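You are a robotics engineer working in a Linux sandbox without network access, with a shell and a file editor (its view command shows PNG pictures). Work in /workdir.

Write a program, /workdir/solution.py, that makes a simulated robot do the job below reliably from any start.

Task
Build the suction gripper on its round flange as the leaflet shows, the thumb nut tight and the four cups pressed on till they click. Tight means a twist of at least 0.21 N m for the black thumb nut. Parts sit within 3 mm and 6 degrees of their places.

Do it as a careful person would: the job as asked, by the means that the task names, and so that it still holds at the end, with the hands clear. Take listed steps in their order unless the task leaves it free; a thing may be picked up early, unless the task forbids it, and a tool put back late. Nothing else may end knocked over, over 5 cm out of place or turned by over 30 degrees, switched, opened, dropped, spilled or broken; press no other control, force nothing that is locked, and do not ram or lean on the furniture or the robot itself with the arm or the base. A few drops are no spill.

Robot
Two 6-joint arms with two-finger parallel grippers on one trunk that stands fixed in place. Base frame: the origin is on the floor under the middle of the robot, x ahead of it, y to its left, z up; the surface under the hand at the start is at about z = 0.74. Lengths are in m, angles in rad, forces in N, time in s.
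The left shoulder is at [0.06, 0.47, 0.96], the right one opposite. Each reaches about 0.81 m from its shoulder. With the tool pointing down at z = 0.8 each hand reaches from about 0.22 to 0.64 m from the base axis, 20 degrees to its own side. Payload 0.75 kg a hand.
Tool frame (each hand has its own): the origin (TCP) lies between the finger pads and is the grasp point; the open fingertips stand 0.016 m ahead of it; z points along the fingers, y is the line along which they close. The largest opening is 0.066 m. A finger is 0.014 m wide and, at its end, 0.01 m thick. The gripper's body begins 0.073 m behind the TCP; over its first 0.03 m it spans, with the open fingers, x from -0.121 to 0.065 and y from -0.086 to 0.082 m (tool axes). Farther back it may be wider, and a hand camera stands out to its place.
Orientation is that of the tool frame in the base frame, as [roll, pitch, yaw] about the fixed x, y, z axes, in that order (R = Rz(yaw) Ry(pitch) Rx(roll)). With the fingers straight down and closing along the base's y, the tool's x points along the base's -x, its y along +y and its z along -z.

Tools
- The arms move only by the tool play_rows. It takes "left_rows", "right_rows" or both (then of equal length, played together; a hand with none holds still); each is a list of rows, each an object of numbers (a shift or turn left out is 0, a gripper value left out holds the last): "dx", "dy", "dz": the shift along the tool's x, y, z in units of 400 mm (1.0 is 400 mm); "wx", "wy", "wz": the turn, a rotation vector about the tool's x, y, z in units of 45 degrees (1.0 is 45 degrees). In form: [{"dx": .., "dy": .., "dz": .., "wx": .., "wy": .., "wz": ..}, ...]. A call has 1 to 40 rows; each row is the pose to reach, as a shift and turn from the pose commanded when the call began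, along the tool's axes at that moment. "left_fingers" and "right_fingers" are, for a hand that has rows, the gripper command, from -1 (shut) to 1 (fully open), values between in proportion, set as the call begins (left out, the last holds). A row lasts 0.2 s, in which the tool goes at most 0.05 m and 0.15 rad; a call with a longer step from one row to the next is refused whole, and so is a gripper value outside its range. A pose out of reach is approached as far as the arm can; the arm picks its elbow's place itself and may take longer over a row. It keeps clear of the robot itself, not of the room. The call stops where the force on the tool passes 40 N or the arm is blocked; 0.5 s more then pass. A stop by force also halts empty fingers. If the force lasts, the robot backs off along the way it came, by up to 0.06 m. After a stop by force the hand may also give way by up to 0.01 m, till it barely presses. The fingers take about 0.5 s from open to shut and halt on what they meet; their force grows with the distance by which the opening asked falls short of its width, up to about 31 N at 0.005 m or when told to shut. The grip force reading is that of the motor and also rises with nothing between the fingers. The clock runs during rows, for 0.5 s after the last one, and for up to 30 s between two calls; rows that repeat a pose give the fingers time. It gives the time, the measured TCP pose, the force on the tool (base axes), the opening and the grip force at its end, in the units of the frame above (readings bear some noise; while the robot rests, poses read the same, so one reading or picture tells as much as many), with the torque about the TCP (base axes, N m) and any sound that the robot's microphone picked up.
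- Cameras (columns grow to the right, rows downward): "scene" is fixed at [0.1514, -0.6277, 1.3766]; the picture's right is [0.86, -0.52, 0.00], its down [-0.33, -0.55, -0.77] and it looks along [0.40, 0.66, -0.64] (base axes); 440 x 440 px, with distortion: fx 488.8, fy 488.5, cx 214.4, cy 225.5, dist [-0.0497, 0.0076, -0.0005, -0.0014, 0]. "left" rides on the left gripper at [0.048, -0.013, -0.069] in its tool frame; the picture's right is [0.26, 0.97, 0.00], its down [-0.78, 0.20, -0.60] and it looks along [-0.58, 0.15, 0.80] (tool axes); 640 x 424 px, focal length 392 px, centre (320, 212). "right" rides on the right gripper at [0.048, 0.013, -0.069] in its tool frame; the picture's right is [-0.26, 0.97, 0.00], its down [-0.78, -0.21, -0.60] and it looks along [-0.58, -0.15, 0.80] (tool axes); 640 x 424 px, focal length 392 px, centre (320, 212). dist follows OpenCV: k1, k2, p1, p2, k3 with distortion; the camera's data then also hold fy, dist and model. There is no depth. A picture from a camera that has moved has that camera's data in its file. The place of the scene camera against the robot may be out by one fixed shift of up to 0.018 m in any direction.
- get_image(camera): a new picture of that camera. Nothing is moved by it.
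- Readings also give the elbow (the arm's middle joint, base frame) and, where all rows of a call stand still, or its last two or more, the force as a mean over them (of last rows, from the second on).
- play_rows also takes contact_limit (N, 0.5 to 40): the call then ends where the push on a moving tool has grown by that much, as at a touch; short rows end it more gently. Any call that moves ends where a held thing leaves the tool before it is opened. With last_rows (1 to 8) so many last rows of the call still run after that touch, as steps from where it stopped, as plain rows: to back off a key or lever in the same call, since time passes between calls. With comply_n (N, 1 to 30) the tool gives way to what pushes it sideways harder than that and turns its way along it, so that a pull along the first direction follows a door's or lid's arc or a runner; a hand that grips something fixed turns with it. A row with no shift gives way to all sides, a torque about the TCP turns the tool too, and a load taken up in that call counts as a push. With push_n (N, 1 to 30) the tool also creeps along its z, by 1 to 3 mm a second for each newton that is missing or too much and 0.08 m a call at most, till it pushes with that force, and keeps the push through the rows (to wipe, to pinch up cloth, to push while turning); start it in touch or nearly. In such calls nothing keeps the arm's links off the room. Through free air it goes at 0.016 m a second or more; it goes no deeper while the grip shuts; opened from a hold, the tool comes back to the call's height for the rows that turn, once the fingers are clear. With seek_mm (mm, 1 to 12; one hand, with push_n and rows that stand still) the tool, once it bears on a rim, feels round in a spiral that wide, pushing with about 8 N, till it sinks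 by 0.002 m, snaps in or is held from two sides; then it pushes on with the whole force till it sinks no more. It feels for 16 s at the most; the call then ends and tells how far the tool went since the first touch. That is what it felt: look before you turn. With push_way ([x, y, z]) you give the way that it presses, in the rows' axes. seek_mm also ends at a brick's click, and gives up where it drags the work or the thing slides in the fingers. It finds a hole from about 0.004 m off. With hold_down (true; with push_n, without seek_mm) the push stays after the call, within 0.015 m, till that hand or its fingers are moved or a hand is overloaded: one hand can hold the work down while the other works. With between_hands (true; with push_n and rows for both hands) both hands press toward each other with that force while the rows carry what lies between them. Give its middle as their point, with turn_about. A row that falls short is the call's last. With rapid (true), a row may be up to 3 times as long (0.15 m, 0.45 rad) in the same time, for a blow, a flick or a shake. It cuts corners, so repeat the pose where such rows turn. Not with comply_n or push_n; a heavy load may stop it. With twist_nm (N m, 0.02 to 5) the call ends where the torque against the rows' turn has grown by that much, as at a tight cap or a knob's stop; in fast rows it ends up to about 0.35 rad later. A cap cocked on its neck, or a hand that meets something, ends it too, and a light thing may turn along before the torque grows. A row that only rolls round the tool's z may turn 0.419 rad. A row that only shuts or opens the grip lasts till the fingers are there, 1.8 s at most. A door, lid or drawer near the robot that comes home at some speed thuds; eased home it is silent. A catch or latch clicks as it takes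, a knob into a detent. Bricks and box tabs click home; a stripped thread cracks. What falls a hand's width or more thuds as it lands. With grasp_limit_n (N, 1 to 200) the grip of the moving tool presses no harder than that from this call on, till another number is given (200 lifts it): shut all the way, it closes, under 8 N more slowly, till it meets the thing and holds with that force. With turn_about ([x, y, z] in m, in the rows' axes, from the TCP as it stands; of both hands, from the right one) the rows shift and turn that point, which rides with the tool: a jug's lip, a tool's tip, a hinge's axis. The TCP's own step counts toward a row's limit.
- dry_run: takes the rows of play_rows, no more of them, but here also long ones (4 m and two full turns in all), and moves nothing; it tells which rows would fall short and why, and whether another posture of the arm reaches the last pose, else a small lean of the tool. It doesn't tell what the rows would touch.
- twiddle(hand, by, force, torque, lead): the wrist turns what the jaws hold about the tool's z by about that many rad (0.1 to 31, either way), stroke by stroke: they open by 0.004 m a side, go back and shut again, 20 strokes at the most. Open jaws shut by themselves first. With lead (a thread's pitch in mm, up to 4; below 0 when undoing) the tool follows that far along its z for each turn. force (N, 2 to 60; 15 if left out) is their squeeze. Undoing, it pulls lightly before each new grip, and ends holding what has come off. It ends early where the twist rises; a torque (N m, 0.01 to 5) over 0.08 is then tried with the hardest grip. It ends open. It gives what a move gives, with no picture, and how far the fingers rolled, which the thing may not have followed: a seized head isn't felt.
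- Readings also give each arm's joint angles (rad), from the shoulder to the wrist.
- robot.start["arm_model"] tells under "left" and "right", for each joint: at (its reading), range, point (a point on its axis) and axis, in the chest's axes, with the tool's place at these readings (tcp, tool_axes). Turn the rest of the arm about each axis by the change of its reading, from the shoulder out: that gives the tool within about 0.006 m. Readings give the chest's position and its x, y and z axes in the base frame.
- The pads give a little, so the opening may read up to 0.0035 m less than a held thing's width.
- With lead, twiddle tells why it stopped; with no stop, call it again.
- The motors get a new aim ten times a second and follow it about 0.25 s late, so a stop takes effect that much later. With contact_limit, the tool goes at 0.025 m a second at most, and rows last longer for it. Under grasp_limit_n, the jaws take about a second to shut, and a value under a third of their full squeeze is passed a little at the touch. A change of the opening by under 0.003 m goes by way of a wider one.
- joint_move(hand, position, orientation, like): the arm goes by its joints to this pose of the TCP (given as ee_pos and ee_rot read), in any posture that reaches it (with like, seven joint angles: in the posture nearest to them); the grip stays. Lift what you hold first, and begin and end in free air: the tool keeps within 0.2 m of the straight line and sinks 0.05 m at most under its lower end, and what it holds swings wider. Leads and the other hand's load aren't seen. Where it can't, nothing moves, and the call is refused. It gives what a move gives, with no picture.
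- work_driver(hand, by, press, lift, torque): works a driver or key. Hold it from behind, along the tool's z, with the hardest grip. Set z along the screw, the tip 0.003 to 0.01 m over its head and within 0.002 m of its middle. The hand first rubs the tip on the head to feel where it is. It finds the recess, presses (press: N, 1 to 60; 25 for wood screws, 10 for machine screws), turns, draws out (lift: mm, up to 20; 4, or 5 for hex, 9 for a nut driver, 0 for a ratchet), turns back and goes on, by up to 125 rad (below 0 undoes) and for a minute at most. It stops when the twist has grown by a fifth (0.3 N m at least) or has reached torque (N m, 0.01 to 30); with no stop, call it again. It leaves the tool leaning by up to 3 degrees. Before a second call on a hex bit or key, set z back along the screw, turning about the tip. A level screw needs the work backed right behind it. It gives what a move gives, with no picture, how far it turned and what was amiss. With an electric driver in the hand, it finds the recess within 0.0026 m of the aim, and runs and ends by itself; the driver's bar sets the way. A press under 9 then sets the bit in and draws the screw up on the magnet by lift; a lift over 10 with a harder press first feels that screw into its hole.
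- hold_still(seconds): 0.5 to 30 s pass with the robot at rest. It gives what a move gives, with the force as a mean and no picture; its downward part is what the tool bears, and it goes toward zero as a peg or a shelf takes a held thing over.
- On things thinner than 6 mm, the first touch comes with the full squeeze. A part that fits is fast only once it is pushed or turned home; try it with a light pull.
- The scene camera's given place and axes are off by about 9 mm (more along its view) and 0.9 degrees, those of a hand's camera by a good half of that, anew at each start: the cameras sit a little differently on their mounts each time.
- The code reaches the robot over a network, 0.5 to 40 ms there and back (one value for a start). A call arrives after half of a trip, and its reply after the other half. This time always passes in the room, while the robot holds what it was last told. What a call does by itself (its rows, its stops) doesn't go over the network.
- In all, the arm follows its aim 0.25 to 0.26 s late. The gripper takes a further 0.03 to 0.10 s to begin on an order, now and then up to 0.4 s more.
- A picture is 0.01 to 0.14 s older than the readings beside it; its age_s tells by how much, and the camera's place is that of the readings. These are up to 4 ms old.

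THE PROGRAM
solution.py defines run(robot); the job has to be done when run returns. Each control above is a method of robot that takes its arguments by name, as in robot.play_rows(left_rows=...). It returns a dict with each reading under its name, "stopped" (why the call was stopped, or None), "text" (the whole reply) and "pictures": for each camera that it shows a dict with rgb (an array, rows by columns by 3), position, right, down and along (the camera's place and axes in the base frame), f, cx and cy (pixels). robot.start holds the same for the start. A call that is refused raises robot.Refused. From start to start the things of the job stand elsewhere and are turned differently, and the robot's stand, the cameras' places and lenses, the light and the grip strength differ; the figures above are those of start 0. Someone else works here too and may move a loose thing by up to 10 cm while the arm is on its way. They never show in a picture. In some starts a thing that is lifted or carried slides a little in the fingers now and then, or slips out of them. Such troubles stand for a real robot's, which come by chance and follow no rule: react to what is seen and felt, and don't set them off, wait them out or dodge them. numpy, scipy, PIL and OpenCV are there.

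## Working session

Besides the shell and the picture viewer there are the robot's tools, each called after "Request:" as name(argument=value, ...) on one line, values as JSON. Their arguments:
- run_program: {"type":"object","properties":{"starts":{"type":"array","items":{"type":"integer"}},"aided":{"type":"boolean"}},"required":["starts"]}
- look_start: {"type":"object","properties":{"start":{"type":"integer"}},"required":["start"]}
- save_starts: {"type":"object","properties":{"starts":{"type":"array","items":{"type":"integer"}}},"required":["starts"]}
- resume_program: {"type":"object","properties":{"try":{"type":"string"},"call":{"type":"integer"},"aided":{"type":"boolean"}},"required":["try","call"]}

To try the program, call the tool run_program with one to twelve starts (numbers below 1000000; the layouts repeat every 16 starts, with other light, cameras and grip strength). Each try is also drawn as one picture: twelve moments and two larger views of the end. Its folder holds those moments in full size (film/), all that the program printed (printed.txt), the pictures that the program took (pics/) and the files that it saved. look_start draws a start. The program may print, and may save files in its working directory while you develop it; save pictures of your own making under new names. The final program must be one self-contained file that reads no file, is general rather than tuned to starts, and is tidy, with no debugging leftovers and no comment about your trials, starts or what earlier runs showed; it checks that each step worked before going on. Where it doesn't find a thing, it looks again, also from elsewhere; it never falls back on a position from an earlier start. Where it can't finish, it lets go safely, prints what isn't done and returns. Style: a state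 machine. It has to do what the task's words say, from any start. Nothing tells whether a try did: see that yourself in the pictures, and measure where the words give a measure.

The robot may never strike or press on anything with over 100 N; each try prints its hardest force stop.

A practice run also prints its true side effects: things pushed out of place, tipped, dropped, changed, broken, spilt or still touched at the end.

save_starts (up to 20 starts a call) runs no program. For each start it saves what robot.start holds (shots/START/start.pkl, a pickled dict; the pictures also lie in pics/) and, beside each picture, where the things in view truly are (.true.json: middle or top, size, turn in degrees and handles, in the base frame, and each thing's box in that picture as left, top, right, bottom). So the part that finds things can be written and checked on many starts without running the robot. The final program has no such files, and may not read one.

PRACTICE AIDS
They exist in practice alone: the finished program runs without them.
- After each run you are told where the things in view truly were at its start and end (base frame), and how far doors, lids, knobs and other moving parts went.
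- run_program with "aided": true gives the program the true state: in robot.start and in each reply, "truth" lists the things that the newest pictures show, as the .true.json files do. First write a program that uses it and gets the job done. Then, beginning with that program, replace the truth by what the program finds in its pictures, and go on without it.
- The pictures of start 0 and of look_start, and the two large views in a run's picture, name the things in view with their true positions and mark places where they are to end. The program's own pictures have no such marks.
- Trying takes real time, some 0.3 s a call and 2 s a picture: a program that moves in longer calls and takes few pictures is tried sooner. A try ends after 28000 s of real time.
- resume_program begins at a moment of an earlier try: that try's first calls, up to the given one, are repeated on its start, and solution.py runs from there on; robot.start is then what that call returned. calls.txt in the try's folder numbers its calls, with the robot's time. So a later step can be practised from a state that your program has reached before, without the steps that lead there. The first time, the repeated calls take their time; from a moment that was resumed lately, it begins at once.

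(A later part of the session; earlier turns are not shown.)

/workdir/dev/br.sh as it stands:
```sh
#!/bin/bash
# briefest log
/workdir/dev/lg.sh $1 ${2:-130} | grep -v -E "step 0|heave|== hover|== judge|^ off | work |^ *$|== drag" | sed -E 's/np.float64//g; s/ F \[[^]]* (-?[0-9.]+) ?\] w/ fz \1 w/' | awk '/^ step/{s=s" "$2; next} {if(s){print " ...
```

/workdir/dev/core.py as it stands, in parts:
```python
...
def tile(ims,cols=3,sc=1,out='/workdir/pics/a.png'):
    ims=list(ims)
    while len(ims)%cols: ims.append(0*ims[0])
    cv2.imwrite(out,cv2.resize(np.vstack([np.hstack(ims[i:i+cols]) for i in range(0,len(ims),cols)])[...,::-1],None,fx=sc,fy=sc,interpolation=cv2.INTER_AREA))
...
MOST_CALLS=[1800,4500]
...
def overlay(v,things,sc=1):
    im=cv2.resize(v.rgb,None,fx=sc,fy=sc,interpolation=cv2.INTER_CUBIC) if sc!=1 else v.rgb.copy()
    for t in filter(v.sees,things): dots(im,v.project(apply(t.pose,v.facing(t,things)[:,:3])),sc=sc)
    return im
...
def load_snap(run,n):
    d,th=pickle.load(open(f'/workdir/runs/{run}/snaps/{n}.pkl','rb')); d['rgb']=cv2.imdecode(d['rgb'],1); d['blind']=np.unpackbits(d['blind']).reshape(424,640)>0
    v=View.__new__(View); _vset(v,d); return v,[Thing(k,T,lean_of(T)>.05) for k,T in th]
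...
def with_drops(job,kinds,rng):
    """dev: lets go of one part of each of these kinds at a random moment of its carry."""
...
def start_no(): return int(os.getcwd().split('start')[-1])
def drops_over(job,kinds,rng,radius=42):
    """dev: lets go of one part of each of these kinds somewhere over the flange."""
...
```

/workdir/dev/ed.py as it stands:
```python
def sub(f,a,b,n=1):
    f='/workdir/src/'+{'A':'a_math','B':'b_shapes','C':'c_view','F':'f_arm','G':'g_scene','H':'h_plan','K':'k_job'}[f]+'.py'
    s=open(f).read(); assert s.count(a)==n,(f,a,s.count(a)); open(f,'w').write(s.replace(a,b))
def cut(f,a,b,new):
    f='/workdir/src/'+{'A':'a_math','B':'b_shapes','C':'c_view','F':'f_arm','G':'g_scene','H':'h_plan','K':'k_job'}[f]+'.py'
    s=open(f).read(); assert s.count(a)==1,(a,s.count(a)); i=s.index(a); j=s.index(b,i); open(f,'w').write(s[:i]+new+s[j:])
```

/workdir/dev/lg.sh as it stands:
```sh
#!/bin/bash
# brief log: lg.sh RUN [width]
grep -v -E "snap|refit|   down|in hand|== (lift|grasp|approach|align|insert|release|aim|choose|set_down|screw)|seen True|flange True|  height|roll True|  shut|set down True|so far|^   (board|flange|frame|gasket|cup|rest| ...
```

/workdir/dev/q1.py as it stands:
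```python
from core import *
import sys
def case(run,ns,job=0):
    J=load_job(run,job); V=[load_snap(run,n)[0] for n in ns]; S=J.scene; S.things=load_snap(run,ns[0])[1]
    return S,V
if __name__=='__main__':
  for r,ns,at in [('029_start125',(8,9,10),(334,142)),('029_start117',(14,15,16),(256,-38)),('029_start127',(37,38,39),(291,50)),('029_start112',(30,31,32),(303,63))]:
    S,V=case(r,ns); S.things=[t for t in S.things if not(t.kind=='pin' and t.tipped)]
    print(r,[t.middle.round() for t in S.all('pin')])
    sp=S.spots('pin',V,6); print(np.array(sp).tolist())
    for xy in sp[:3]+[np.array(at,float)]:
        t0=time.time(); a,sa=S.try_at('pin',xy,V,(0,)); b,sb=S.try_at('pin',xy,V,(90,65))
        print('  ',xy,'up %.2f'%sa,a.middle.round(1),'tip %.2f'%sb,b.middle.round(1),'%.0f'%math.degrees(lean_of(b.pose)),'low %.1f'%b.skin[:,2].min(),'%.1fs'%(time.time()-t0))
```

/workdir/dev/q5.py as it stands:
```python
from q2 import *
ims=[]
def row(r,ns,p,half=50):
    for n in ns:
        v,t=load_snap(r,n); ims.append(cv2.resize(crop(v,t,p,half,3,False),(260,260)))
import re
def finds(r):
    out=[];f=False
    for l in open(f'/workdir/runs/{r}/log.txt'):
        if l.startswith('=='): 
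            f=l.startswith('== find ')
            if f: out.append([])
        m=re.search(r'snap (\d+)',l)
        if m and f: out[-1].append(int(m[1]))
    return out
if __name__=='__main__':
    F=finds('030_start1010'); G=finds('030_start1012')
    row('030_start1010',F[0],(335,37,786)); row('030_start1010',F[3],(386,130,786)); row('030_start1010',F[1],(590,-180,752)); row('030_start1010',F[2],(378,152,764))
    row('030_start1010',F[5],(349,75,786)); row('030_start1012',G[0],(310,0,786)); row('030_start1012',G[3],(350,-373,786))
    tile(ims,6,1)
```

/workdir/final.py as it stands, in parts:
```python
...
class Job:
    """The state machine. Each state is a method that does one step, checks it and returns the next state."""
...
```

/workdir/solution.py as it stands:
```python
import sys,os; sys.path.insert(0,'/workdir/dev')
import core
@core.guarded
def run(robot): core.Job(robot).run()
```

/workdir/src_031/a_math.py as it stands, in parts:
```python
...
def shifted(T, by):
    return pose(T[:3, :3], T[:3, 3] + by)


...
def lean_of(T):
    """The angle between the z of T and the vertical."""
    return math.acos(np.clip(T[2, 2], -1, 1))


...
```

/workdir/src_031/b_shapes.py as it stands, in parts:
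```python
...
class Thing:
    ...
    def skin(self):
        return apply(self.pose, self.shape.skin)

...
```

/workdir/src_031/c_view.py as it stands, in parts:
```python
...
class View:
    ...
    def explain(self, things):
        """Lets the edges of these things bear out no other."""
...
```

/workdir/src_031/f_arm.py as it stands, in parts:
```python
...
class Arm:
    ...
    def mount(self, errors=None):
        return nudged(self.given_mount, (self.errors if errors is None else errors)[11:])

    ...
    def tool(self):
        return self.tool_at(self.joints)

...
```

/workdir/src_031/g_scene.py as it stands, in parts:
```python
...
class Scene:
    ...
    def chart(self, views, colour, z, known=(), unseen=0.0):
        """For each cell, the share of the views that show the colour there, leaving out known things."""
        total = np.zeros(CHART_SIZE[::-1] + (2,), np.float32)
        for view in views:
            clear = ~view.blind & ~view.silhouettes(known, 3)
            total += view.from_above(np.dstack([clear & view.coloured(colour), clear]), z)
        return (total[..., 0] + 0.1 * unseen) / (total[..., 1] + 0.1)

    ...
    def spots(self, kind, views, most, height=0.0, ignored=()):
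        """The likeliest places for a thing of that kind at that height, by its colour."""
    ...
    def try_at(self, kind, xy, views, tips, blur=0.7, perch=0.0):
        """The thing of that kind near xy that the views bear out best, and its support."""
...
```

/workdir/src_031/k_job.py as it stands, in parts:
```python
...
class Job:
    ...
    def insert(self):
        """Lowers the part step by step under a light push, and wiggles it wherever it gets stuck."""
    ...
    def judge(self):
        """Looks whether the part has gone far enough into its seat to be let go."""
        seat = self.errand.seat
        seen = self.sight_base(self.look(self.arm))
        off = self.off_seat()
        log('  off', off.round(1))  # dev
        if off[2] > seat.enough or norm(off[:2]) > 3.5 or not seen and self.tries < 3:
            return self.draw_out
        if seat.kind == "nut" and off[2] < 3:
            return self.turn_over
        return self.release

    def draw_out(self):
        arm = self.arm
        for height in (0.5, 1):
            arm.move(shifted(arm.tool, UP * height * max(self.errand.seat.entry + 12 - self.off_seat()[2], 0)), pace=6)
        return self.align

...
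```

View /workdir/pics/a.png

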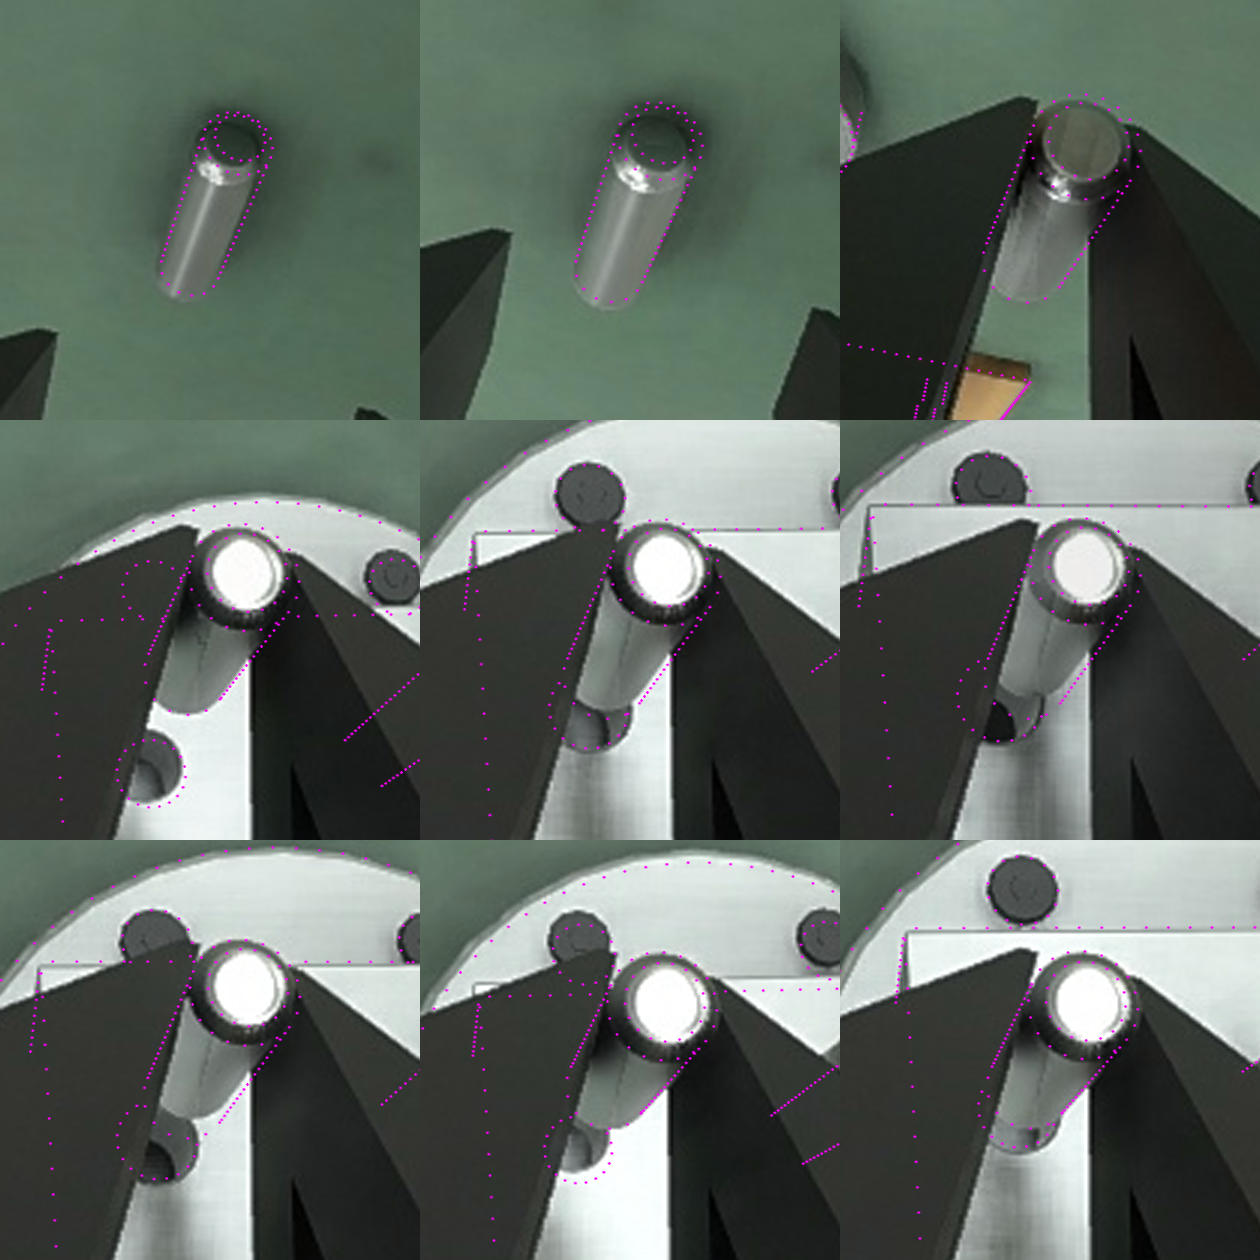

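```bash
cd /workdir/dev; cat > _e.py <<'EOF'
from ed import *
sub('K','''        log('  off', off.round(1))  # dev
        if off[2] > seat.enough''','''        log('  off', off.round(1))  # dev
        if seat.entry + 1.5 < off[2] < seat.entry + 6:
            self.deepen(off[2] - seat.entry)
        if off[2] > seat.enough''')
sub('K','''    def draw_out(self):
''','''    def deepen(self, early):
        """A part that met the rim so much too early is farther from the camera than it looks."""
        ray = (self.hold - self.arm.mount())[:3, 3]
        self.gripped = self.hold = shifted(self.hold, early * ray / -(self.arm.tool[2, :3] @ ray))

    def draw_out(self):
''')
EOF
python3 _e.py; grep -h "  off \[" ../runs/02[5-9]_start*/log.txt ../runs/03*_start*/log.txt | awk '{gsub(/[\[\]]/," "); if ($4>9.6) print $4}' | sort -n | tr '\n' ' '; grep -c "" /dev/null; for f in ../runs/02[5-9]_start*/log.txt ../runs/03*_start*/log.txt; do awk -v f=$(basename $(dirname $f)) '/  errand/{k=$3} /  off \[/{s=$0; gsub(/[\[\]]/," "); if ($4>9.6) print f,k,s}' $f; done
```

```text
15.8 16.5 16.7 18.9 0
031_start138 pin   off [-2.5 -0.9 16.5]
031_start138 pin   off [ 0.4  1.9 16.7]
031_start138 pin   off [-0.9 -1.4 15.8]
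031_start138 pin   off [ 0.7  2.2 18.9]
```

```bash
cd /workdir; cat > dev/wrap_drop.py <<'EOF'
import sys,os; sys.path.insert(0,'/workdir/dev')
import core, numpy as np
@core.guarded
def run(robot):
    n=core.start_no(); rng=np.random.default_rng(n); J=core.Job(robot); core.MOST_CALLS[:]=1500,3300
    over,flight=[(['pin','cup'],['washer']),(['washer','gasket'],['pin','cup']),(['pin','nut'],['frame']),(['cup','frame'],['pin','nut','flange'])][n//2%4]
    core.with_drops(J,flight,rng); core.drops_over(J,over,rng); J.run()
EOF
cp dev/wrap_drop.py solution.py; python3 dev/build.py
```

```text
unused: []
undefined: set()
2486 lines
```

Request:
run_program(starts=[1016,1017,1018,1020,1021,1022,1023,1026,1028,1029])

```text
start 1016: the program ran to its end; ended at 1899 s after 954 calls; force stops 0; side effects: sg cup0 on the floor; picture: runs/032_start1016/film.png
truly, at the start (base frame, m): gripper flange middle [0.423, 0.058, 0.777], turned -171.0 degrees; dowel pin middle [0.341, -0.214, 0.755], turned -119.0 degrees; dowel pin middle [0.32, 0.161, 0.755], turned 102.0 degrees; red gasket middle [0.617, 0.185, 0.742], turned 159.0 degrees; blue cup frame middle [0.497, 0.314, 0.758], turned -103.0 degrees; thick washer middle [0.509, -0.282, 0.742], turned -63.0 degrees; black thumb nut middle [0.322, 0.117, 0.747], turned -120.0 degrees; orange suction cup middle [0.318, 0.281, 0.754], turned -162.0 degrees; orange suction cup middle [0.618, -0.244, 0.754], turned 179.0 degrees; orange suction cup middle [0.558, 0.028, 0.754], turned -70.0 degrees; orange suction cup middle [0.544, 0.105, 0.754], turned -20.0 degrees; wooden rest block middle [0.375, 0.25, 0.747], turned -90.0 degrees; wooden parts board middle [0.485, -0.125, 0.749], turned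 -90.0 degrees; red mushroom head middle [0.395, 0.61, 0.754], turned -90.0 degrees
truly, at the end (base frame, m): gripper flange middle [0.432, 0.125, 0.777], turned 49.0 degrees; blue cup frame middle [0.431, 0.125, 0.804], turned 50.0 degrees; black thumb nut middle [0.432, 0.125, 0.809], turned 151.0 degrees; orange suction cup middle [0.419, 0.066, 0.014], turned 165.0 degrees; orange suction cup middle [0.422, 0.061, 0.826], turned 179.0 degrees; orange suction cup middle [0.37, 0.105, 0.826], turned -175.0 degrees; wooden rest block middle [0.375, 0.25, 0.747], turned -90.0 degrees; new element middle [0.445, -0.54, 0.767], turned -90.0 degrees; red mushroom head middle [0.395, 0.61, 0.754], turned -90.0 degrees; orange lamp lens middle [0.36, 0.68, 0.751], turned -90.0 degrees; white fuse middle [0.52, 0.623, 0.765], turned -90.0 degrees; grey fuse cap middle [0.43, 0.68, 0.754], turned -90.0 degrees; clogged element middle [0.485, -0.69, 0.799], turned -90.0 degrees; white fuse middle [0.52, 0.663, 0.765], turned -90.0 degrees; wooden parts board middle [0.485, -0.125, 0.749], turned -90.0 degrees; clear relay middle [0.595, 0.635, 0.766], turned -90.0 degrees
Not done: cup (no cup is to be seen).

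start 1017: the program ran to its end; ended at 1954 s after 1058 calls; force stops 0; side effects: none; picture: runs/032_start1017/film.png
truly, at the start (base frame, m): gripper flange middle [0.389, -0.047, 0.777], turned -91.0 degrees; dowel pin middle [0.526, -0.408, 0.755], turned 162.0 degrees; dowel pin middle [0.326, 0.048, 0.755], turned -141.0 degrees; red gasket middle [0.397, 0.056, 0.742], turned -160.0 degrees; blue cup frame middle [0.533, 0.03, 0.758], turned -165.0 degrees; thick washer middle [0.279, -0.183, 0.742], turned -116.0 degrees; black thumb nut middle [0.286, -0.102, 0.747], turned 81.0 degrees; orange suction cup middle [0.297, -0.011, 0.754], turned -141.0 degrees; orange suction cup middle [0.575, -0.155, 0.754], turned 12.0 degrees; orange suction cup middle [0.586, -0.245, 0.754], turned 120.0 degrees; wooden parts board middle [0.435, -0.275, 0.749], turned -90.0 degrees; wooden rest block middle [0.325, 0.1, 0.747], turned -90.0 degrees
truly, at the end (base frame, m): gripper flange middle [0.452, 0.172, 0.777], turned -163.0 degrees; dowel pin middle [0.426, 0.164, 0.783], turned 151.0 degrees; dowel pin middle [0.477, 0.179, 0.783], turned -137.0 degrees; red gasket middle [0.451, 0.171, 0.784], turned 17.0 degrees; blue cup frame middle [0.451, 0.171, 0.804], turned 18.0 degrees; black thumb nut middle [0.452, 0.172, 0.809], turned -17.0 degrees; orange suction cup middle [0.514, 0.156, 0.826], turned 125.0 degrees; orange suction cup middle [0.493, 0.22, 0.826], turned 47.0 degrees; orange suction cup middle [0.389, 0.187, 0.826], turned -58.0 degrees; orange suction cup middle [0.409, 0.122, 0.826], turned 57.0 degrees; wooden parts board middle [0.435, -0.275, 0.749], turned -90.0 degrees; clear relay middle [0.545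, 0.485, 0.766], turned -90.0 degrees; dark parts rack middle [0.505, 0.535, 0.75], turned -90.0 degrees; new element middle [0.395, -0.69, 0.767], turned -90.0 degrees; wooden rest block middle [0.325, 0.1, 0.747], turned -90.0 degrees
The suction gripper is built.

start 1018: the program ran to its end; ended at 1718 s after 848 calls; force stops 0; side effects: none; picture: runs/032_start1018/film.png
truly, at the start (base frame, m): gripper flange middle [0.372, 0.171, 0.777], turned -179.0 degrees; dowel pin middle [0.481, -0.029, 0.763], turned -157.0 degrees; dowel pin middle [0.428, -0.194, 0.763], turned -172.0 degrees; red gasket middle [0.381, 0.386, 0.742], turned -58.0 degrees; blue cup frame middle [0.543, 0.352, 0.758], turned 141.0 degrees; thick washer middle [0.379, 0.084, 0.742], turned 113.0 degrees; black thumb nut middle [0.292, -0.178, 0.747], turned -37.0 degrees; orange suction cup middle [0.384, 0.283, 0.754], turned 175.0 degrees; orange suction cup middle [0.28, -0.032, 0.754], turned 71.0 degrees; orange suction cup middle [0.297, 0.082, 0.754], turned 14.0 degrees; orange suction cup middle [0.545, 0.125, 0.754], turned -74.0 degrees; wooden parts board middle [0.421, -0.099, 0.749], turned -91.0 degrees; wooden rest block middle [0.325, 0.3, 0.747], turned -90.0 degrees
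truly, at the end (base frame, m): gripper flange middle [0.352, 0.151, 0.777], turned -130.0 degrees; dowel pin middle [0.334, 0.131, 0.783], turned -51.0 degrees; red gasket middle [0.352, 0.152, 0.784], turned 49.0 degrees; blue cup frame middle [0.351, 0.152, 0.804], turned 50.0 degrees; black thumb nut middle [0.352, 0.151, 0.809], turned -84.0 degrees; orange suction cup middle [0.289, 0.132, 0.826], turned -78.0 degrees; orange suction cup middle [0.413, 0.172, 0.826], turned 119.0 degrees; orange suction cup middle [0.341, 0.088, 0.826], turned -56.0 degrees; orange suction cup middle [0.361, 0.216, 0.826], turned 11.0 degrees; new element middle [0.395, -0.49, 0.767], turned -90.0 degrees; wooden rest block middle [0.325, 0.3, 0.747], turned -90.0 degrees; clogged element middle [0.435, -0.64, 0.799], turned -90.0 degrees; red mushroom head middle [0.345, 0.66, 0.754], turned -90.0 degrees; white fuse middle [0.47, 0.673, 0.765], turned -90.0 degrees; orange lamp lens middle [0.31, 0.73, 0.751], turned -90.0 degrees; wooden parts board middle [0.421, -0.099, 0.749], turned -91.0 degrees
The suction gripper is built.

start 1020: the program ran to its end; ended at 1328 s after 541 calls; force stops 0; side effects: none; picture: runs/032_start1020/film.png
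truly, at the start (base frame, m): gripper flange middle [0.534, 0.337, 0.777], turned 159.0 degrees; dowel pin middle [0.325, -0.157, 0.755], turned -13.0 degrees; dowel pin middle [0.461, -0.058, 0.763], turned -41.0 degrees; red gasket middle [0.415, 0.157, 0.742], turned 38.0 degrees; blue cup frame middle [0.569, 0.182, 0.758], turned 80.0 degrees; thick washer middle [0.307, -0.009, 0.742], turned -151.0 degrees; black thumb nut middle [0.496, 0.052, 0.747], turned -100.0 degrees; orange suction cup middle [0.351, 0.068, 0.754], turned -96.0 degrees; orange suction cup middle [0.437, 0.042, 0.754], turned -35.0 degrees; orange suction cup middle [0.582, 0.023, 0.754], turned -101.0 degrees; orange suction cup middle [0.414, -0.04, 0.762], turned 67.0 degrees; wooden rest block middle [0.375, 0.25, 0.747], turned -90.0 degrees; wooden parts board middle [0.462, -0.12, 0.749], turned -95.0 degrees
truly, at the end (base frame, m): gripper flange middle [0.576, 0.18, 0.777], turned 80.0 degrees; blue cup frame middle [0.577, 0.18, 0.804], turned 80.0 degrees; thick washer middle [0.307, -0.009, 0.742], turned -151.0 degrees; black thumb nut middle [0.496, 0.052, 0.747], turned -100.0 degrees; orange suction cup middle [0.351, 0.068, 0.754], turned -96.0 degrees; orange suction cup middle [0.437, 0.042, 0.754], turned -35.0 degrees; orange suction cup middle [0.582, 0.023, 0.754], turned -101.0 degrees; wooden rest block middle [0.375, 0.25, 0.747], turned -90.0 degrees; new element middle [0.445, -0.54, 0.767], turned -90.0 degrees; red mushroom head middle [0.395, 0.61, 0.754], turned -90.0 degrees; orange lamp lens middle [0.36, 0.68, 0.751], turned -90.0 degrees; white fuse middle [0.52, 0.623, 0.765], turned -90.0 degrees; grey fuse cap middle [0.43, 0.68, 0.754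], turned -90.0 degrees; clogged element middle [0.485, -0.69, 0.799], turned -90.0 degrees; wooden parts board middle [0.462, -0.12, 0.749], turned -95.0 degrees; white fuse middle [0.52, 0.663, 0.765], turned -90.0 degrees
Not done: frame, washer, nut, cup, cup, cup, cup (no frame is to be seen).

start 1021: the program ran to its end; ended at 1635 s after 943 calls; force stops 0; side effects: none; picture: runs/032_start1021/film.png
truly, at the start (base frame, m): gripper flange middle [0.455, -0.01, 0.777], turned -90.0 degrees; dowel pin middle [0.362, -0.074, 0.755], turned -78.0 degrees; dowel pin middle [0.579, -0.095, 0.755], turned -23.0 degrees; red gasket middle [0.347, 0.014, 0.742], turned -15.0 degrees; blue cup frame middle [0.489, 0.165, 0.758], turned 84.0 degrees; thick washer middle [0.49, -0.09, 0.742], turned -93.0 degrees; black thumb nut middle [0.309, -0.287, 0.747], turned -99.0 degrees; orange suction cup middle [0.559, -0.027, 0.754], turned -152.0 degrees; orange suction cup middle [0.457, -0.306, 0.762], turned -41.0 degrees; orange suction cup middle [0.572, -0.332, 0.754], turned -98.0 degrees; orange suction cup middle [0.596, -0.244, 0.754], turned -129.0 degrees; wooden rest block middle [0.375, 0.15, 0.747], turned -90.0 degrees; wooden parts board middle [0.447, -0.243, 0.749], turned -104.0 degrees
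truly, at the end (base frame, m): gripper flange middle [0.384, 0.239, 0.777], turned -18.0 degrees; dowel pin middle [0.358, 0.247, 0.783], turned -26.0 degrees; dowel pin middle [0.41, 0.231, 0.783], turned -46.0 degrees; red gasket middle [0.384, 0.238, 0.784], turned 162.0 degrees; blue cup frame middle [0.384, 0.24, 0.804], turned 162.0 degrees; thick washer middle [0.384, 0.238, 0.8], turned 146.0 degrees; black thumb nut middle [0.384, 0.239, 0.809], turned 39.0 degrees; orange suction cup middle [0.446, 0.255, 0.826], turned -32.0 degrees; orange suction cup middle [0.321, 0.224, 0.826], turned 155.0 degrees; orange suction cup middle [0.342, 0.289, 0.826], turned 39.0 degrees; orange suction cup middle [0.426, 0.191, 0.826], turned 165.0 degrees; red mushroom head middle [0.395, 0.51, 0.754], turned -90.0 degrees; orange lamp lens middle [0.36, 0.58, 0.751], turned -90.0 degrees; grey fuse cap middle [0.43, 0.58, 0.754], turned -90.0 degrees; wooden parts board middle [0.447, -0.243, 0.749], turned -104.0 degrees; white fuse middle [0.52, 0.523, 0.765], turned -90.0 degrees
The suction gripper is built.

start 1022: the program ran to its end; ended at 1487 s after 655 calls; force stops 0; side effects: sg nut is still touched; picture: runs/032_start1022/film.png
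truly, at the start (base frame, m): gripper flange middle [0.402, 0.155, 0.777], turned -12.0 degrees; dowel pin middle [0.496, 0.157, 0.755], turned -103.0 degrees; dowel pin middle [0.519, 0.106, 0.755], turned -121.0 degrees; red gasket middle [0.285, 0.134, 0.742], turned -55.0 degrees; blue cup frame middle [0.442, 0.313, 0.758], turned -15.0 degrees; thick washer middle [0.292, 0.025, 0.742], turned -159.0 degrees; black thumb nut middle [0.293, -0.143, 0.747], turned -124.0 degrees; orange suction cup middle [0.305, 0.23, 0.754], turned 77.0 degrees; orange suction cup middle [0.355, -0.06, 0.753], turned 34.0 degrees; orange suction cup middle [0.498, -0.261, 0.754], turned 136.0 degrees; orange suction cup middle [0.527, 0.066, 0.754], turned 6.0 degrees; wooden parts board middle [0.431, -0.08, 0.749], turned -93.0 degrees; wooden rest block middle [0.325, 0.3, 0.747], turned -90.0 degrees; gripper leaflet middle [0.692, 0.143, 0.873], turned -99.0 degrees
truly, at the end (base frame, m): gripper flange middle [0.36, 0.144, 0.777], turned -24.0 degrees; dowel pin middle [0.335, 0.155, 0.783], turned -103.0 degrees; red gasket middle [0.36, 0.144, 0.784], turned -26.0 degrees; blue cup frame middle [0.36, 0.144, 0.804], turned -27.0 degrees; thick washer middle [0.359, 0.145, 0.8], turned 130.0 degrees; black thumb nut middle [0.446, 0.334, 0.919], turned -89.0 degrees; orange suction cup middle [0.305, 0.231, 0.754], turned 77.0 degrees; orange suction cup middle [0.355, -0.06, 0.753], turned 34.0 degrees; orange suction cup middle [0.498, -0.261, 0.754], turned 136.0 degrees; wooden rest block middle [0.325, 0.3, 0.747], turned -90.0 degrees; new element middle [0.395, -0.49, 0.767], turned -90.0 degrees; gripper leaflet middle [0.692, 0.143, 0.873], turned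 -99.0 degrees; clogged element middle [0.435, -0.64, 0.799], turned -90.0 degrees; wooden parts board middle [0.431, -0.08, 0.749], turned -93.0 degrees
ERR TimeoutError('dev guard')

start 1023: the program ran to its end; ended at 1233 s after 542 calls; force stops 0; side effects: none; picture: runs/032_start1023/film.png
truly, at the start (base frame, m): gripper flange middle [0.552, 0.065, 0.777], turned -172.0 degrees; dowel pin middle [0.269, 0.136, 0.755], turned -31.0 degrees; dowel pin middle [0.42, 0.112, 0.755], turned -50.0 degrees; red gasket middle [0.297, -0.019, 0.742], turned -140.0 degrees; blue cup frame middle [0.563, 0.327, 0.758], turned 166.0 degrees; thick washer middle [0.347, -0.187, 0.742], turned 158.0 degrees; black thumb nut middle [0.463, 0.191, 0.747], turned -109.0 degrees; orange suction cup middle [0.369, -0.249, 0.754], turned 161.0 degrees; orange suction cup middle [0.566, -0.096, 0.754], turned -100.0 degrees; orange suction cup middle [0.36, 0.058, 0.754], turned 77.0 degrees; orange suction cup middle [0.482, -0.297, 0.754], turned -180.0 degrees; wooden rest block middle [0.325, 0.25, 0.747], turned -90.0 degrees; wooden parts board middle [0.435, -0.125, 0.749], turned -90.0 degrees; white fuse middle [0.47, 0.623, 0.765], turned -90.0 degrees; red mushroom head middle [0.345, 0.61, 0.754], turned -90.0 degrees; gripper leaflet middle [0.785, 0.069, 0.873], turned -80.0 degrees
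truly, at the end (base frame, m): gripper flange middle [0.405, 0.327, 0.777], turned -1.0 degrees; red gasket middle [0.405, 0.328, 0.784], turned 179.0 degrees; blue cup frame middle [0.418, 0.287, 0.793], turned -152.0 degrees; thick washer middle [0.347, -0.187, 0.742], turned 158.0 degrees; black thumb nut middle [0.463, 0.191, 0.747], turned -109.0 degrees; orange suction cup middle [0.369, -0.249, 0.754], turned 161.0 degrees; orange suction cup middle [0.566, -0.096, 0.754], turned -100.0 degrees; orange suction cup middle [0.36, 0.058, 0.754], turned 77.0 degrees; orange suction cup middle [0.482, -0.297, 0.754], turned -180.0 degrees; wooden parts board middle [0.435, -0.125, 0.749], turned -90.0 degrees; wooden rest block middle [0.325, 0.25, 0.747], turned -90.0 degrees; red mushroom head middle [0.345, 0.61, 0.754], turned -90.0 degrees; white fuse middle [0.47, 0.623, 0.765], turned -90.0 degrees; orange lamp lens middle [0.31, 0.68, 0.751], turned -90.0 degrees; grey fuse cap middle [0.38, 0.68, 0.754], turned -90.0 degrees; clear relay middle [0.545, 0.635, 0.766], turned -90.0 degrees
ERR TimeoutError('dev guard')

start 1026: the program ran to its end; ended at 1799 s after 902 calls; force stops 0; side effects: none; picture: runs/032_start1026/film.png
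truly, at the start (base frame, m): gripper flange middle [0.368, 0.046, 0.777], turned 32.0 degrees; dowel pin middle [0.247, 0.043, 0.755], turned -23.0 degrees; dowel pin middle [0.332, 0.138, 0.755], turned 18.0 degrees; red gasket middle [0.306, 0.281, 0.742], turned 72.0 degrees; blue cup frame middle [0.473, 0.257, 0.758], turned 18.0 degrees; thick washer middle [0.518, 0.087, 0.742], turned -165.0 degrees; black thumb nut middle [0.293, -0.271, 0.747], turned -96.0 degrees; orange suction cup middle [0.372, -0.347, 0.754], turned -77.0 degrees; orange suction cup middle [0.449, -0.332, 0.754], turned 84.0 degrees; orange suction cup middle [0.553, -0.181, 0.754], turned 131.0 degrees; orange suction cup middle [0.54, 0.03, 0.754], turned -111.0 degrees; wooden parts board middle [0.435, -0.175, 0.749], turned -90.0 degrees; wooden rest block middle [0.325, 0.2, 0.747], turned -90.0 degrees
truly, at the end (base frame, m): gripper flange middle [0.365, 0.047, 0.777], turned -16.0 degrees; dowel pin middle [0.339, 0.055, 0.783], turned 96.0 degrees; dowel pin middle [0.391, 0.04, 0.783], turned 56.0 degrees; red gasket middle [0.364, 0.047, 0.784], turned 164.0 degrees; blue cup frame middle [0.365, 0.047, 0.804], turned -17.0 degrees; black thumb nut middle [0.365, 0.047, 0.809], turned 81.0 degrees; orange suction cup middle [0.408, -0.001, 0.826], turned -169.0 degrees; orange suction cup middle [0.303, 0.03, 0.826], turned -25.0 degrees; orange suction cup middle [0.322, 0.095, 0.826], turned -174.0 degrees; orange suction cup middle [0.427, 0.064, 0.826], turned -76.0 degrees; new element middle [0.395, -0.59, 0.767], turned -90.0 degrees; wooden rest block middle [0.325, 0.2, 0.747], turned -90.0 degrees; wooden parts board middle [0.435, -0.175, 0.749],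 turned -90.0 degrees; clogged element middle [0.435, -0.74, 0.799], turned -90.0 degrees
The suction gripper is built.

start 1028: the program ran to its end; ended at 808 s after 425 calls; force stops 0; side effects: none; picture: runs/032_start1028/film.png
truly, at the start (base frame, m): gripper flange middle [0.382, -0.002, 0.777], turned -90.0 degrees; dowel pin middle [0.278, -0.249, 0.755], turned 175.0 degrees; dowel pin middle [0.46, 0.083, 0.755], turned 147.0 degrees; red gasket middle [0.596, -0.042, 0.742], turned 72.0 degrees; blue cup frame middle [0.513, 0.212, 0.758], turned 95.0 degrees; thick washer middle [0.322, -0.148, 0.742], turned 133.0 degrees; black thumb nut middle [0.34, -0.222, 0.747], turned -171.0 degrees; orange suction cup middle [0.414, 0.126, 0.754], turned -110.0 degrees; orange suction cup middle [0.594, -0.143, 0.754], turned -93.0 degrees; orange suction cup middle [0.348, 0.104, 0.754], turned 27.0 degrees; orange suction cup middle [0.62, -0.233, 0.754], turned -93.0 degrees; wooden parts board middle [0.435, -0.175, 0.749], turned -90.0 degrees; wooden rest block middle [0.325, 0.2, 0.747], turned -90.0 degrees
truly, at the end (base frame, m): gripper flange middle [0.326, 0.004, 0.777], turned -90.0 degrees; dowel pin middle [0.326, -0.023, 0.783], turned 116.0 degrees; dowel pin middle [0.327, 0.031, 0.783], turned 60.0 degrees; red gasket middle [0.327, 0.005, 0.784], turned 91.0 degrees; blue cup frame middle [0.326, 0.004, 0.804], turned 91.0 degrees; orange suction cup middle [0.414, 0.126, 0.754], turned -110.0 degrees; orange suction cup middle [0.594, -0.143, 0.754], turned -93.0 degrees; orange suction cup middle [0.348, 0.104, 0.754], turned 27.0 degrees; orange suction cup middle [0.62, -0.233, 0.754], turned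 -93.0 degrees; new element middle [0.395, -0.59, 0.767], turned -90.0 degrees; wooden rest block middle [0.325, 0.2, 0.747], turned -90.0 degrees; wooden parts board middle [0.435, -0.175, 0.749], turned -90.0 degrees; clogged element middle [0.435, -0.74, 0.799], turned -90.0 degrees
Not done: nut, cup, cup, cup, cup (no hand can take the nut to its place).

start 1029: the program ran to its end; ended at 1942 s after 955 calls; force stops 0; side effects: none; picture: runs/032_start1029/film.png
truly, at the start (base frame, m): gripper flange middle [0.518, -0.06, 0.777], turned -108.0 degrees; dowel pin middle [0.256, -0.041, 0.755], turned -92.0 degrees; dowel pin middle [0.369, -0.063, 0.755], turned -111.0 degrees; red gasket middle [0.323, 0.197, 0.742], turned -13.0 degrees; blue cup frame middle [0.539, 0.142, 0.758], turned 38.0 degrees; thick washer middle [0.392, -0.414, 0.742], turned 61.0 degrees; black thumb nut middle [0.407, 0.0, 0.747], turned -123.0 degrees; orange suction cup middle [0.503, -0.308, 0.762], turned -83.0 degrees; orange suction cup middle [0.268, -0.187, 0.754], turned -127.0 degrees; orange suction cup middle [0.343, -0.21, 0.754], turned -124.0 degrees; orange suction cup middle [0.318, -0.109, 0.754], turned 148.0 degrees; wooden rest block middle [0.325, 0.1, 0.747], turned -90.0 degrees; wooden parts board middle [0.459, -0.245, 0.749], turned -90.0 degrees; red mushroom head middle [0.345, 0.46, 0.754], turned -90.0 degrees; white fuse middle [0.47, 0.473, 0.765], turned -90.0 degrees
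truly, at the end (base frame, m): gripper flange middle [0.318, 0.005, 0.777], turned -141.0 degrees; dowel pin middle [0.297, -0.012, 0.783], turned 131.0 degrees; dowel pin middle [0.339, 0.022, 0.783], turned -69.0 degrees; red gasket middle [0.317, 0.005, 0.784], turned -141.0 degrees; blue cup frame middle [0.319, 0.005, 0.804], turned -140.0 degrees; black thumb nut middle [0.318, 0.005, 0.809], turned -21.0 degrees; orange suction cup middle [0.532, -0.314, 0.753], turned -86.0 degrees; orange suction cup middle [0.255, -0.004, 0.826], turned -135.0 degrees; orange suction cup middle [0.298, -0.056, 0.826], turned 124.0 degrees; orange suction cup middle [0.383, 0.014, 0.826], turned 121.0 degrees; red mushroom head middle [0.345, 0.46, 0.754], turned -90.0 degrees; orange lamp lens middle [0.31, 0.53, 0.751], turned -90.0 degrees; grey fuse cap middle [0.38, 0.53, 0.754], turned -90.0 degrees; white fuse middle [0.47, 0.473, 0.765], turned -90.0 degrees; white fuse middle [0.47, 0.513, 0.765], turned -90.0 degrees; wooden parts board middle [0.459, -0.245, 0.749], turned -90.0 degrees
Not done: cup (no cup is to be seen).
```

```bash
cd /workdir; for r in 1016 1020 1028 1029; do echo "#### $r"; bash dev/br.sh 032_start$r 150 | grep -v -E "CHECK \[\('(pin|gasket|frame|washer|cup)', \(-?[01]\.[0-9]\)\)|errand none|aside|stalls 1( 2)?$|  shove \[" | tail -42; done
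```

```text
#### 1016
 FORCED DROP washer [355. -32. 872.]
 flight stopped None fz 1.1 w0.0
== recover 373 t 598
 slipped fz 1.1 w0.0
== find 377 t 602
 found washer [353.4 -28. 742.1] lean 0
 errand l washer (353,-28) cost 1.6 take 1.0 lean 14 open 16 slant 14 -> seat
 errand l nut (317,120) cost 0.1 take 0.1 lean 0 open 16 slant 0 -> seat
 CHECK [('nut', (7.5))]
== tighten 580 t 976
 TIGHT 0.38 0.30
 errand l cup (312,283) cost 0.2 take 0.2 lean 0 open 16 slant 0 -> seat
 FORCED DROP cup [347. 122. 860.] off [-18. 13. 49.]
== recover 605 t 1026
 slipped fz 1.4 w0.1
== find 609 t 1031
 on flange cup [431. 183. 811.] 0.02 lean 88
 on flange cup [433. 78. 783.] 0.02 lean 95
 on flange cup [440. 51. 765.] 0.00 lean 149
 on flange cup [430. 60. 802.] 0.00 lean 91
== find 616 t 1046
 on flange cup [508. 148. 784.] 0.01 lean 140
 on flange cup [501. 155. 801.] 0.01 lean 38
 on flange cup [535. 149. 765.] 0.00 lean 36
== find 625 t 1080
 on flange cup [356. 107. 818.] 0.01 lean 142
== find 654 t 1159
 on flange cup [490. 191. 764.] 0.03 lean 74
 on flange cup [426. 67. 821.] 0.03 lean 112
 on flange cup [497. 140. 808.] 0.02 lean 72
 on flange cup [424. 81. 808.] 0.02 lean 147
 errand r cup (616,-240) cost 4.9 take 2.2 lean 30 open 16 slant 29 -> seat
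 errand l cup (539,109) cost 4.9 take 4.4 lean 15 open 16 slant 14 -> seat
 errand l cup (554,32) cost 8.1 take 6.3 lean 30 open 16 slant 29 -> seat
== find 804 t 1458
 on flange cup [497. 142. 803.] -0.00 lean 110
== find 813 t 1481
== find 842 t 1559
== find 877 t 1664
== find 888 t 1703
== find 917 t 1777
== finish 952 t 1882
#### 1020
 errand l pin (459,-58) cost 6.6 take 4.3 lean 30 open 16 slant 29 -> seat
 FORCED DROP pin [493. 341. 825.] off [-13. -6. 57.]
== recover 47 t 122
 slipped fz 1.7 w0.1
== find 51 t 126
 found pin [471.6 345.6 743.9] lean 90
 errand l flange (531,337) cost 5.4 take 0.2 lean 0 open 16 slant 0 -> [465. 270.] 0
 drag [0. 0. 0.] 491.81
== leave 110 t 193
 errand r pin (324,-157) cost 3.9 take 0.2 lean 7 open 16 slant 7 -> [355. 10.] 0
== leave 137 t 239
 errand l pin (355,10) cost 0.5 take 0.4 lean 7 open 16 slant 7 -> seat
 errand l pin (471,345) cost 16.3 take 1.8 lean 0 open 10 slant 90 -> [335. 130.] 90
 errand l pin (464,346) cost 14.2 take 5.8 lean 37 open 10 slant 52 -> seat
 errand l gasket (412,156) cost 0.1 take 0.1 lean 0 open 16 slant 0 -> seat
 errand l frame (567,182) cost 4.0 take 3.6 lean 15 open 15 slant 14 -> seat
 FORCED DROP frame [466. 270. 810.]
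== recover 303 t 474
 slipped fz 4.9 w6.8
== put_back 303 t 474
== leave 306 t 481
 set down False [0. 0. 0.] sup 0.04
== find 311 t 486
 on flange frame [586. 280. 863.] 0.12 lean 90
== find 318 t 502
 on flange frame [553. 174. 866.] 0.33 lean 89
== find 327 t 541
== find 356 t 630
 on flange frame [598. 249. 830.] 0.17 lean 25
 on flange frame [545. 231. 850.] 0.06 lean 16
== find 391 t 752
 on flange frame [564. 184. 863.] 0.27 lean 88
 on flange frame [596. 276. 854.] 0.21 lean 89
== find 401 t 808
== find 430 t 906
 on flange frame [563. 245. 826.] 0.17 lean 177
 on flange frame [580. 249. 863.] 0.12 lean 92
== find 465 t 1028
== find 475 t 1084
== find 504 t 1168
 on flange frame [579. 249. 864.] 0.12 lean 93
== finish 539 t 1290
#### 1028
== find 95 t 181
 on flange pin [333. -33. 765.] 0.60 lean 0
 on flange pin [333. -33. 765.] 0.60 lean 1
 on flange pin [341. -25. 754.] 0.27 lean 90
 on flange pin [353. 8. 754.] 0.25 lean 90
 found pin [332.7 -33.1 765.3] lean 0
 errand l pin (456,90) cost 0.5 take 0.4 lean 7 open 16 slant 7 -> seat
 errand r pin (332,-33) cost 21.8 take 2.3 lean 14 open 0 slant 0 -> shove [40. 0. 0.]
== shove 150 t 330
 shove [-0.7 1.9 -0.4] fz 0.8 w0.0
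 shove [ 0. 0.5 -0.4] fz 1. w0.0
 shove [-0.3 0.8 0.3] fz 1. w0.0
 shove [ 0.3 -0.9 0.3] fz 1.1 w0.0
== find 161 t 344
 on flange pin [337. -32. 765.] 0.55 lean 1
 on flange pin [337. -32. 765.] 0.54 lean 0
 on flange pin [343. -26. 754.] 0.28 lean 90
 on flange pin [352. -27. 754.] 0.26 lean 90
 found pin [336.8 -32.2 765.3] lean 1
 errand r pin (336,-32) cost 4.2 take 4.0 lean 7 open 16 slant 7 -> seat
 errand r gasket (594,-32) cost 17.6 take 9.8 lean 37 open 16 slant 37 -> [ 485. -350.] 0
== leave 226 t 456
 errand r gasket (486,-348) cost 0.5 take 0.2 lean 7 open 16 slant 7 -> seat
 errand l frame (508,220) cost 0.4 take 0.3 lean 0 open 15 slant 0 -> seat
 FORCED DROP frame [325. 12. 848.]
== recover 295 t 548
 slipped fz -0.2 w0.2
== find 299 t 553
 on flange frame [325. 11. 805.] 0.50 lean 0
 on flange frame [316. 3. 815.] 0.23 lean 178
 on flange frame [327. 33. 787.] 0.23 lean 178
 on flange frame [329. 15. 799.] 0.20 lean 1
 found frame [324.6 11.2 804.9] lean 0
 errand l frame (324,11) cost 0.5 take 0.4 lean 0 open 15 slant 0 -> seat
 errand r washer (321,-141) cost 0.5 take 0.2 lean 7 open 16 slant 7 -> seat
 errand r nut (341,-215) cost 0.4 take 0.2 lean 7 open 16 slant 7 -> seat
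 FORCED DROP nut [335. -8. 854.] off [ 11. -19. 51.]
== recover 414 t 756
 slipped fz 0.9 w0.1
== find 418 t 760
 found nut [210.5 -30.1 755.7] lean 90
== finish 424 t 772
#### 1029
== recover 413 t 680
 slipped fz 1.1 w0.0
== find 417 t 685
 on flange nut [303. 24. 806.] 0.45 lean 1
 on flange nut [332. 35. 778.] 0.32 lean 88
 on flange nut [303. 23. 812.] 0.26 lean 175
 on flange nut [308. 24. 803.] 0.25 lean 33
 found nut [303.4 23.6 806.3] lean 1
 errand l nut (303,23) cost 2.8 take 2.7 lean 1 open 16 slant 0 -> seat
 CHECK [('nut', (7.8))]
== tighten 576 t 1021
 TIGHT 0.33 -0.11
 errand r cup (343,-207) cost 0.0 take 0.0 lean 0 open 16 slant 0 -> seat
 errand r cup (503,-304) cost 0.0 take 0.0 lean 0 open 16 slant 0 -> seat
 flight stopped : the held thing left the tool fz -0.2 w0.1
== recover 643 t 1129
 slipped fz -0.2 w0.1
== find 647 t 1134
== find 653 t 1146
 on flange cup [342. 99. 765.] 0.03 lean 13
 on flange cup [345. 92. 777.] 0.03 lean 12
 on flange cup [332. 68. 819.] 0.02 lean 145
 on flange cup [349. 74. 801.] 0.02 lean 109
== find 663 t 1175
== find 692 t 1256
 errand r cup (267,-185) cost 0.1 take 0.1 lean 0 open 16 slant 0 -> seat
 errand r cup (394,-103) cost 1.1 take 0.5 lean 15 open 16 slant 14 -> seat
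== find 804 t 1473
 on flange cup [341. 99. 765.] 0.03 lean 13
 on flange cup [344. 91. 778.] 0.02 lean 9
 on flange cup [332. 68. 818.] 0.02 lean 144
 on flange cup [348. 73. 806.] 0.02 lean 113
== find 814 t 1502
== find 843 t 1587
== find 878 t 1691
 on flange cup [361. 98. 751.] 0.03 lean 72
 on flange cup [345. 92. 778.] 0.03 lean 12
 on flange cup [330. 58. 814.] 0.03 lean 34
 on flange cup [342. 99. 766.] 0.03 lean 15
== find 889 t 1733
== find 918 t 1816
== finish 953 t 1920
```

```bash
cd /workdir; awk '/== find 647/,/== choose/' runs/032_start1029/log.txt | grep -v "on flange" | head -24 | tr '\n' ' '; cd dev; export OMP_NUM_THREADS=1; python3 - <<'EOF'
from q5 import *
F=finds('032_start1029'); print([f[:3] for f in F])
import re
L=open('/workdir/runs/032_start1029/log.txt').read()
ns=[int(x) for x in re.findall(r'snap (\d+)',L[L.index('== find 647'):L.index('== find 653')])]
print(ns)
ims=[]
for n in ns:
    v,t=load_snap('032_start1029',n); ims.append(overlay(v,t))
tile(ims,2,1)
EOF
```

```text
== find 647 t 1134      [snap 107]      [snap 108]      [snap 109] == find 653 t 1146      [snap 110]      [snap 111]      [snap 112]      [snap 113] == find 663 t 1175      [snap 114]      [snap 115]      [snap 116]      [snap 117]      [snap 118]      [snap 119]      [snap 120]      [snap 121]      [snap 122]      [snap 123]      [snap 124]      [snap 125]      [snap 126]      [snap 127] [[8, 9, 10], [25, 26, 27], [65, 66, 67], [80, 81, 82], [107, 108, 109], [110, 111, 112], [114, 115, 116], [128, 129, 130], [158, 159, 160], [162, 163, 164], [176, 177, 178], [190, 191, 192], [194, 195, 196], [208, 209, 210]]
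[107, 108, 109]
```

View /workdir/pics/a.png

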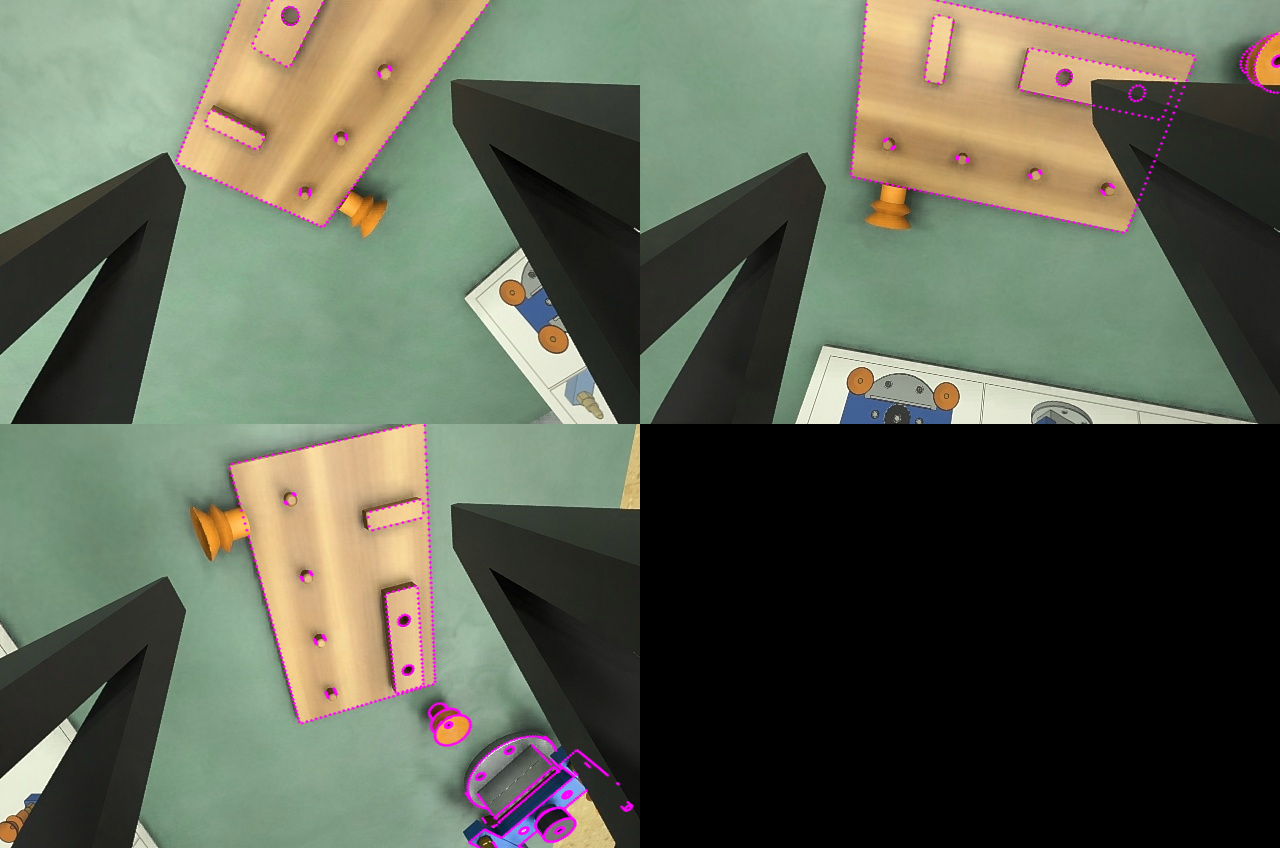

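```bash
cd /workdir/dev; export OMP_NUM_THREADS=1; python3 - <<'EOF'
from q1 import *
S,V=case('032_start1029',(107,108,109))
for v in V: v.explain(S.things)
sp=S.spots('cup',V,6); print(sp)
c=np.rint((np.array([532,-314])-CHART_FROM)/CELL).astype(int); print(S.open[c[1],c[0]],S.heights[c[1],c[0]])
for xy in sp[:2]+[np.array([532.,-314])]:
    for tips in [(0,),KINDS['cup'].tips]:
        t,s=S.try_at('cup',xy,V,tips); print(xy,tips,s,t and t.middle,t and math.degrees(lean_of(t.pose)), t and t.skin[:,2].min())
ch=S.chart(V,'orange',TABLE+19,[t for t in S.things if t.kind!='board'])
im=np.dstack([S.open*120,np.clip(ch*255,0,255),np.clip(S.heights,0,255)]).astype(np.uint8)
cv2.imwrite('/workdir/pics/a.png',cv2.resize(im.transpose(1,0,2)[::-1,::-1],None,fx=2,fy=2))
EOF
```

```text
[array([ 534., -310.])]
True 0.0
[ 534. -310.] (0,) 0.0802133904083388 [ 526.715 -311.853  753.729] 0.01232418087977101 740.0268002097332
[ 534. -310.] (70, 180, 35, 110, 145) 0.34355854603021857 [ 532.299 -309.285  754.044] 73.75176080073715 740.9375016654865
[ 532. -314.] (0,) 0.10941159208923747 [ 525.288 -312.866  753.668] 0.012962587808835592 739.9661447099435
[ 532. -314.] (70, 180, 35, 110, 145) 0.4336119329892166 [ 532.467 -309.769  753.745] 73.85665963668808 740.6213068440956
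```

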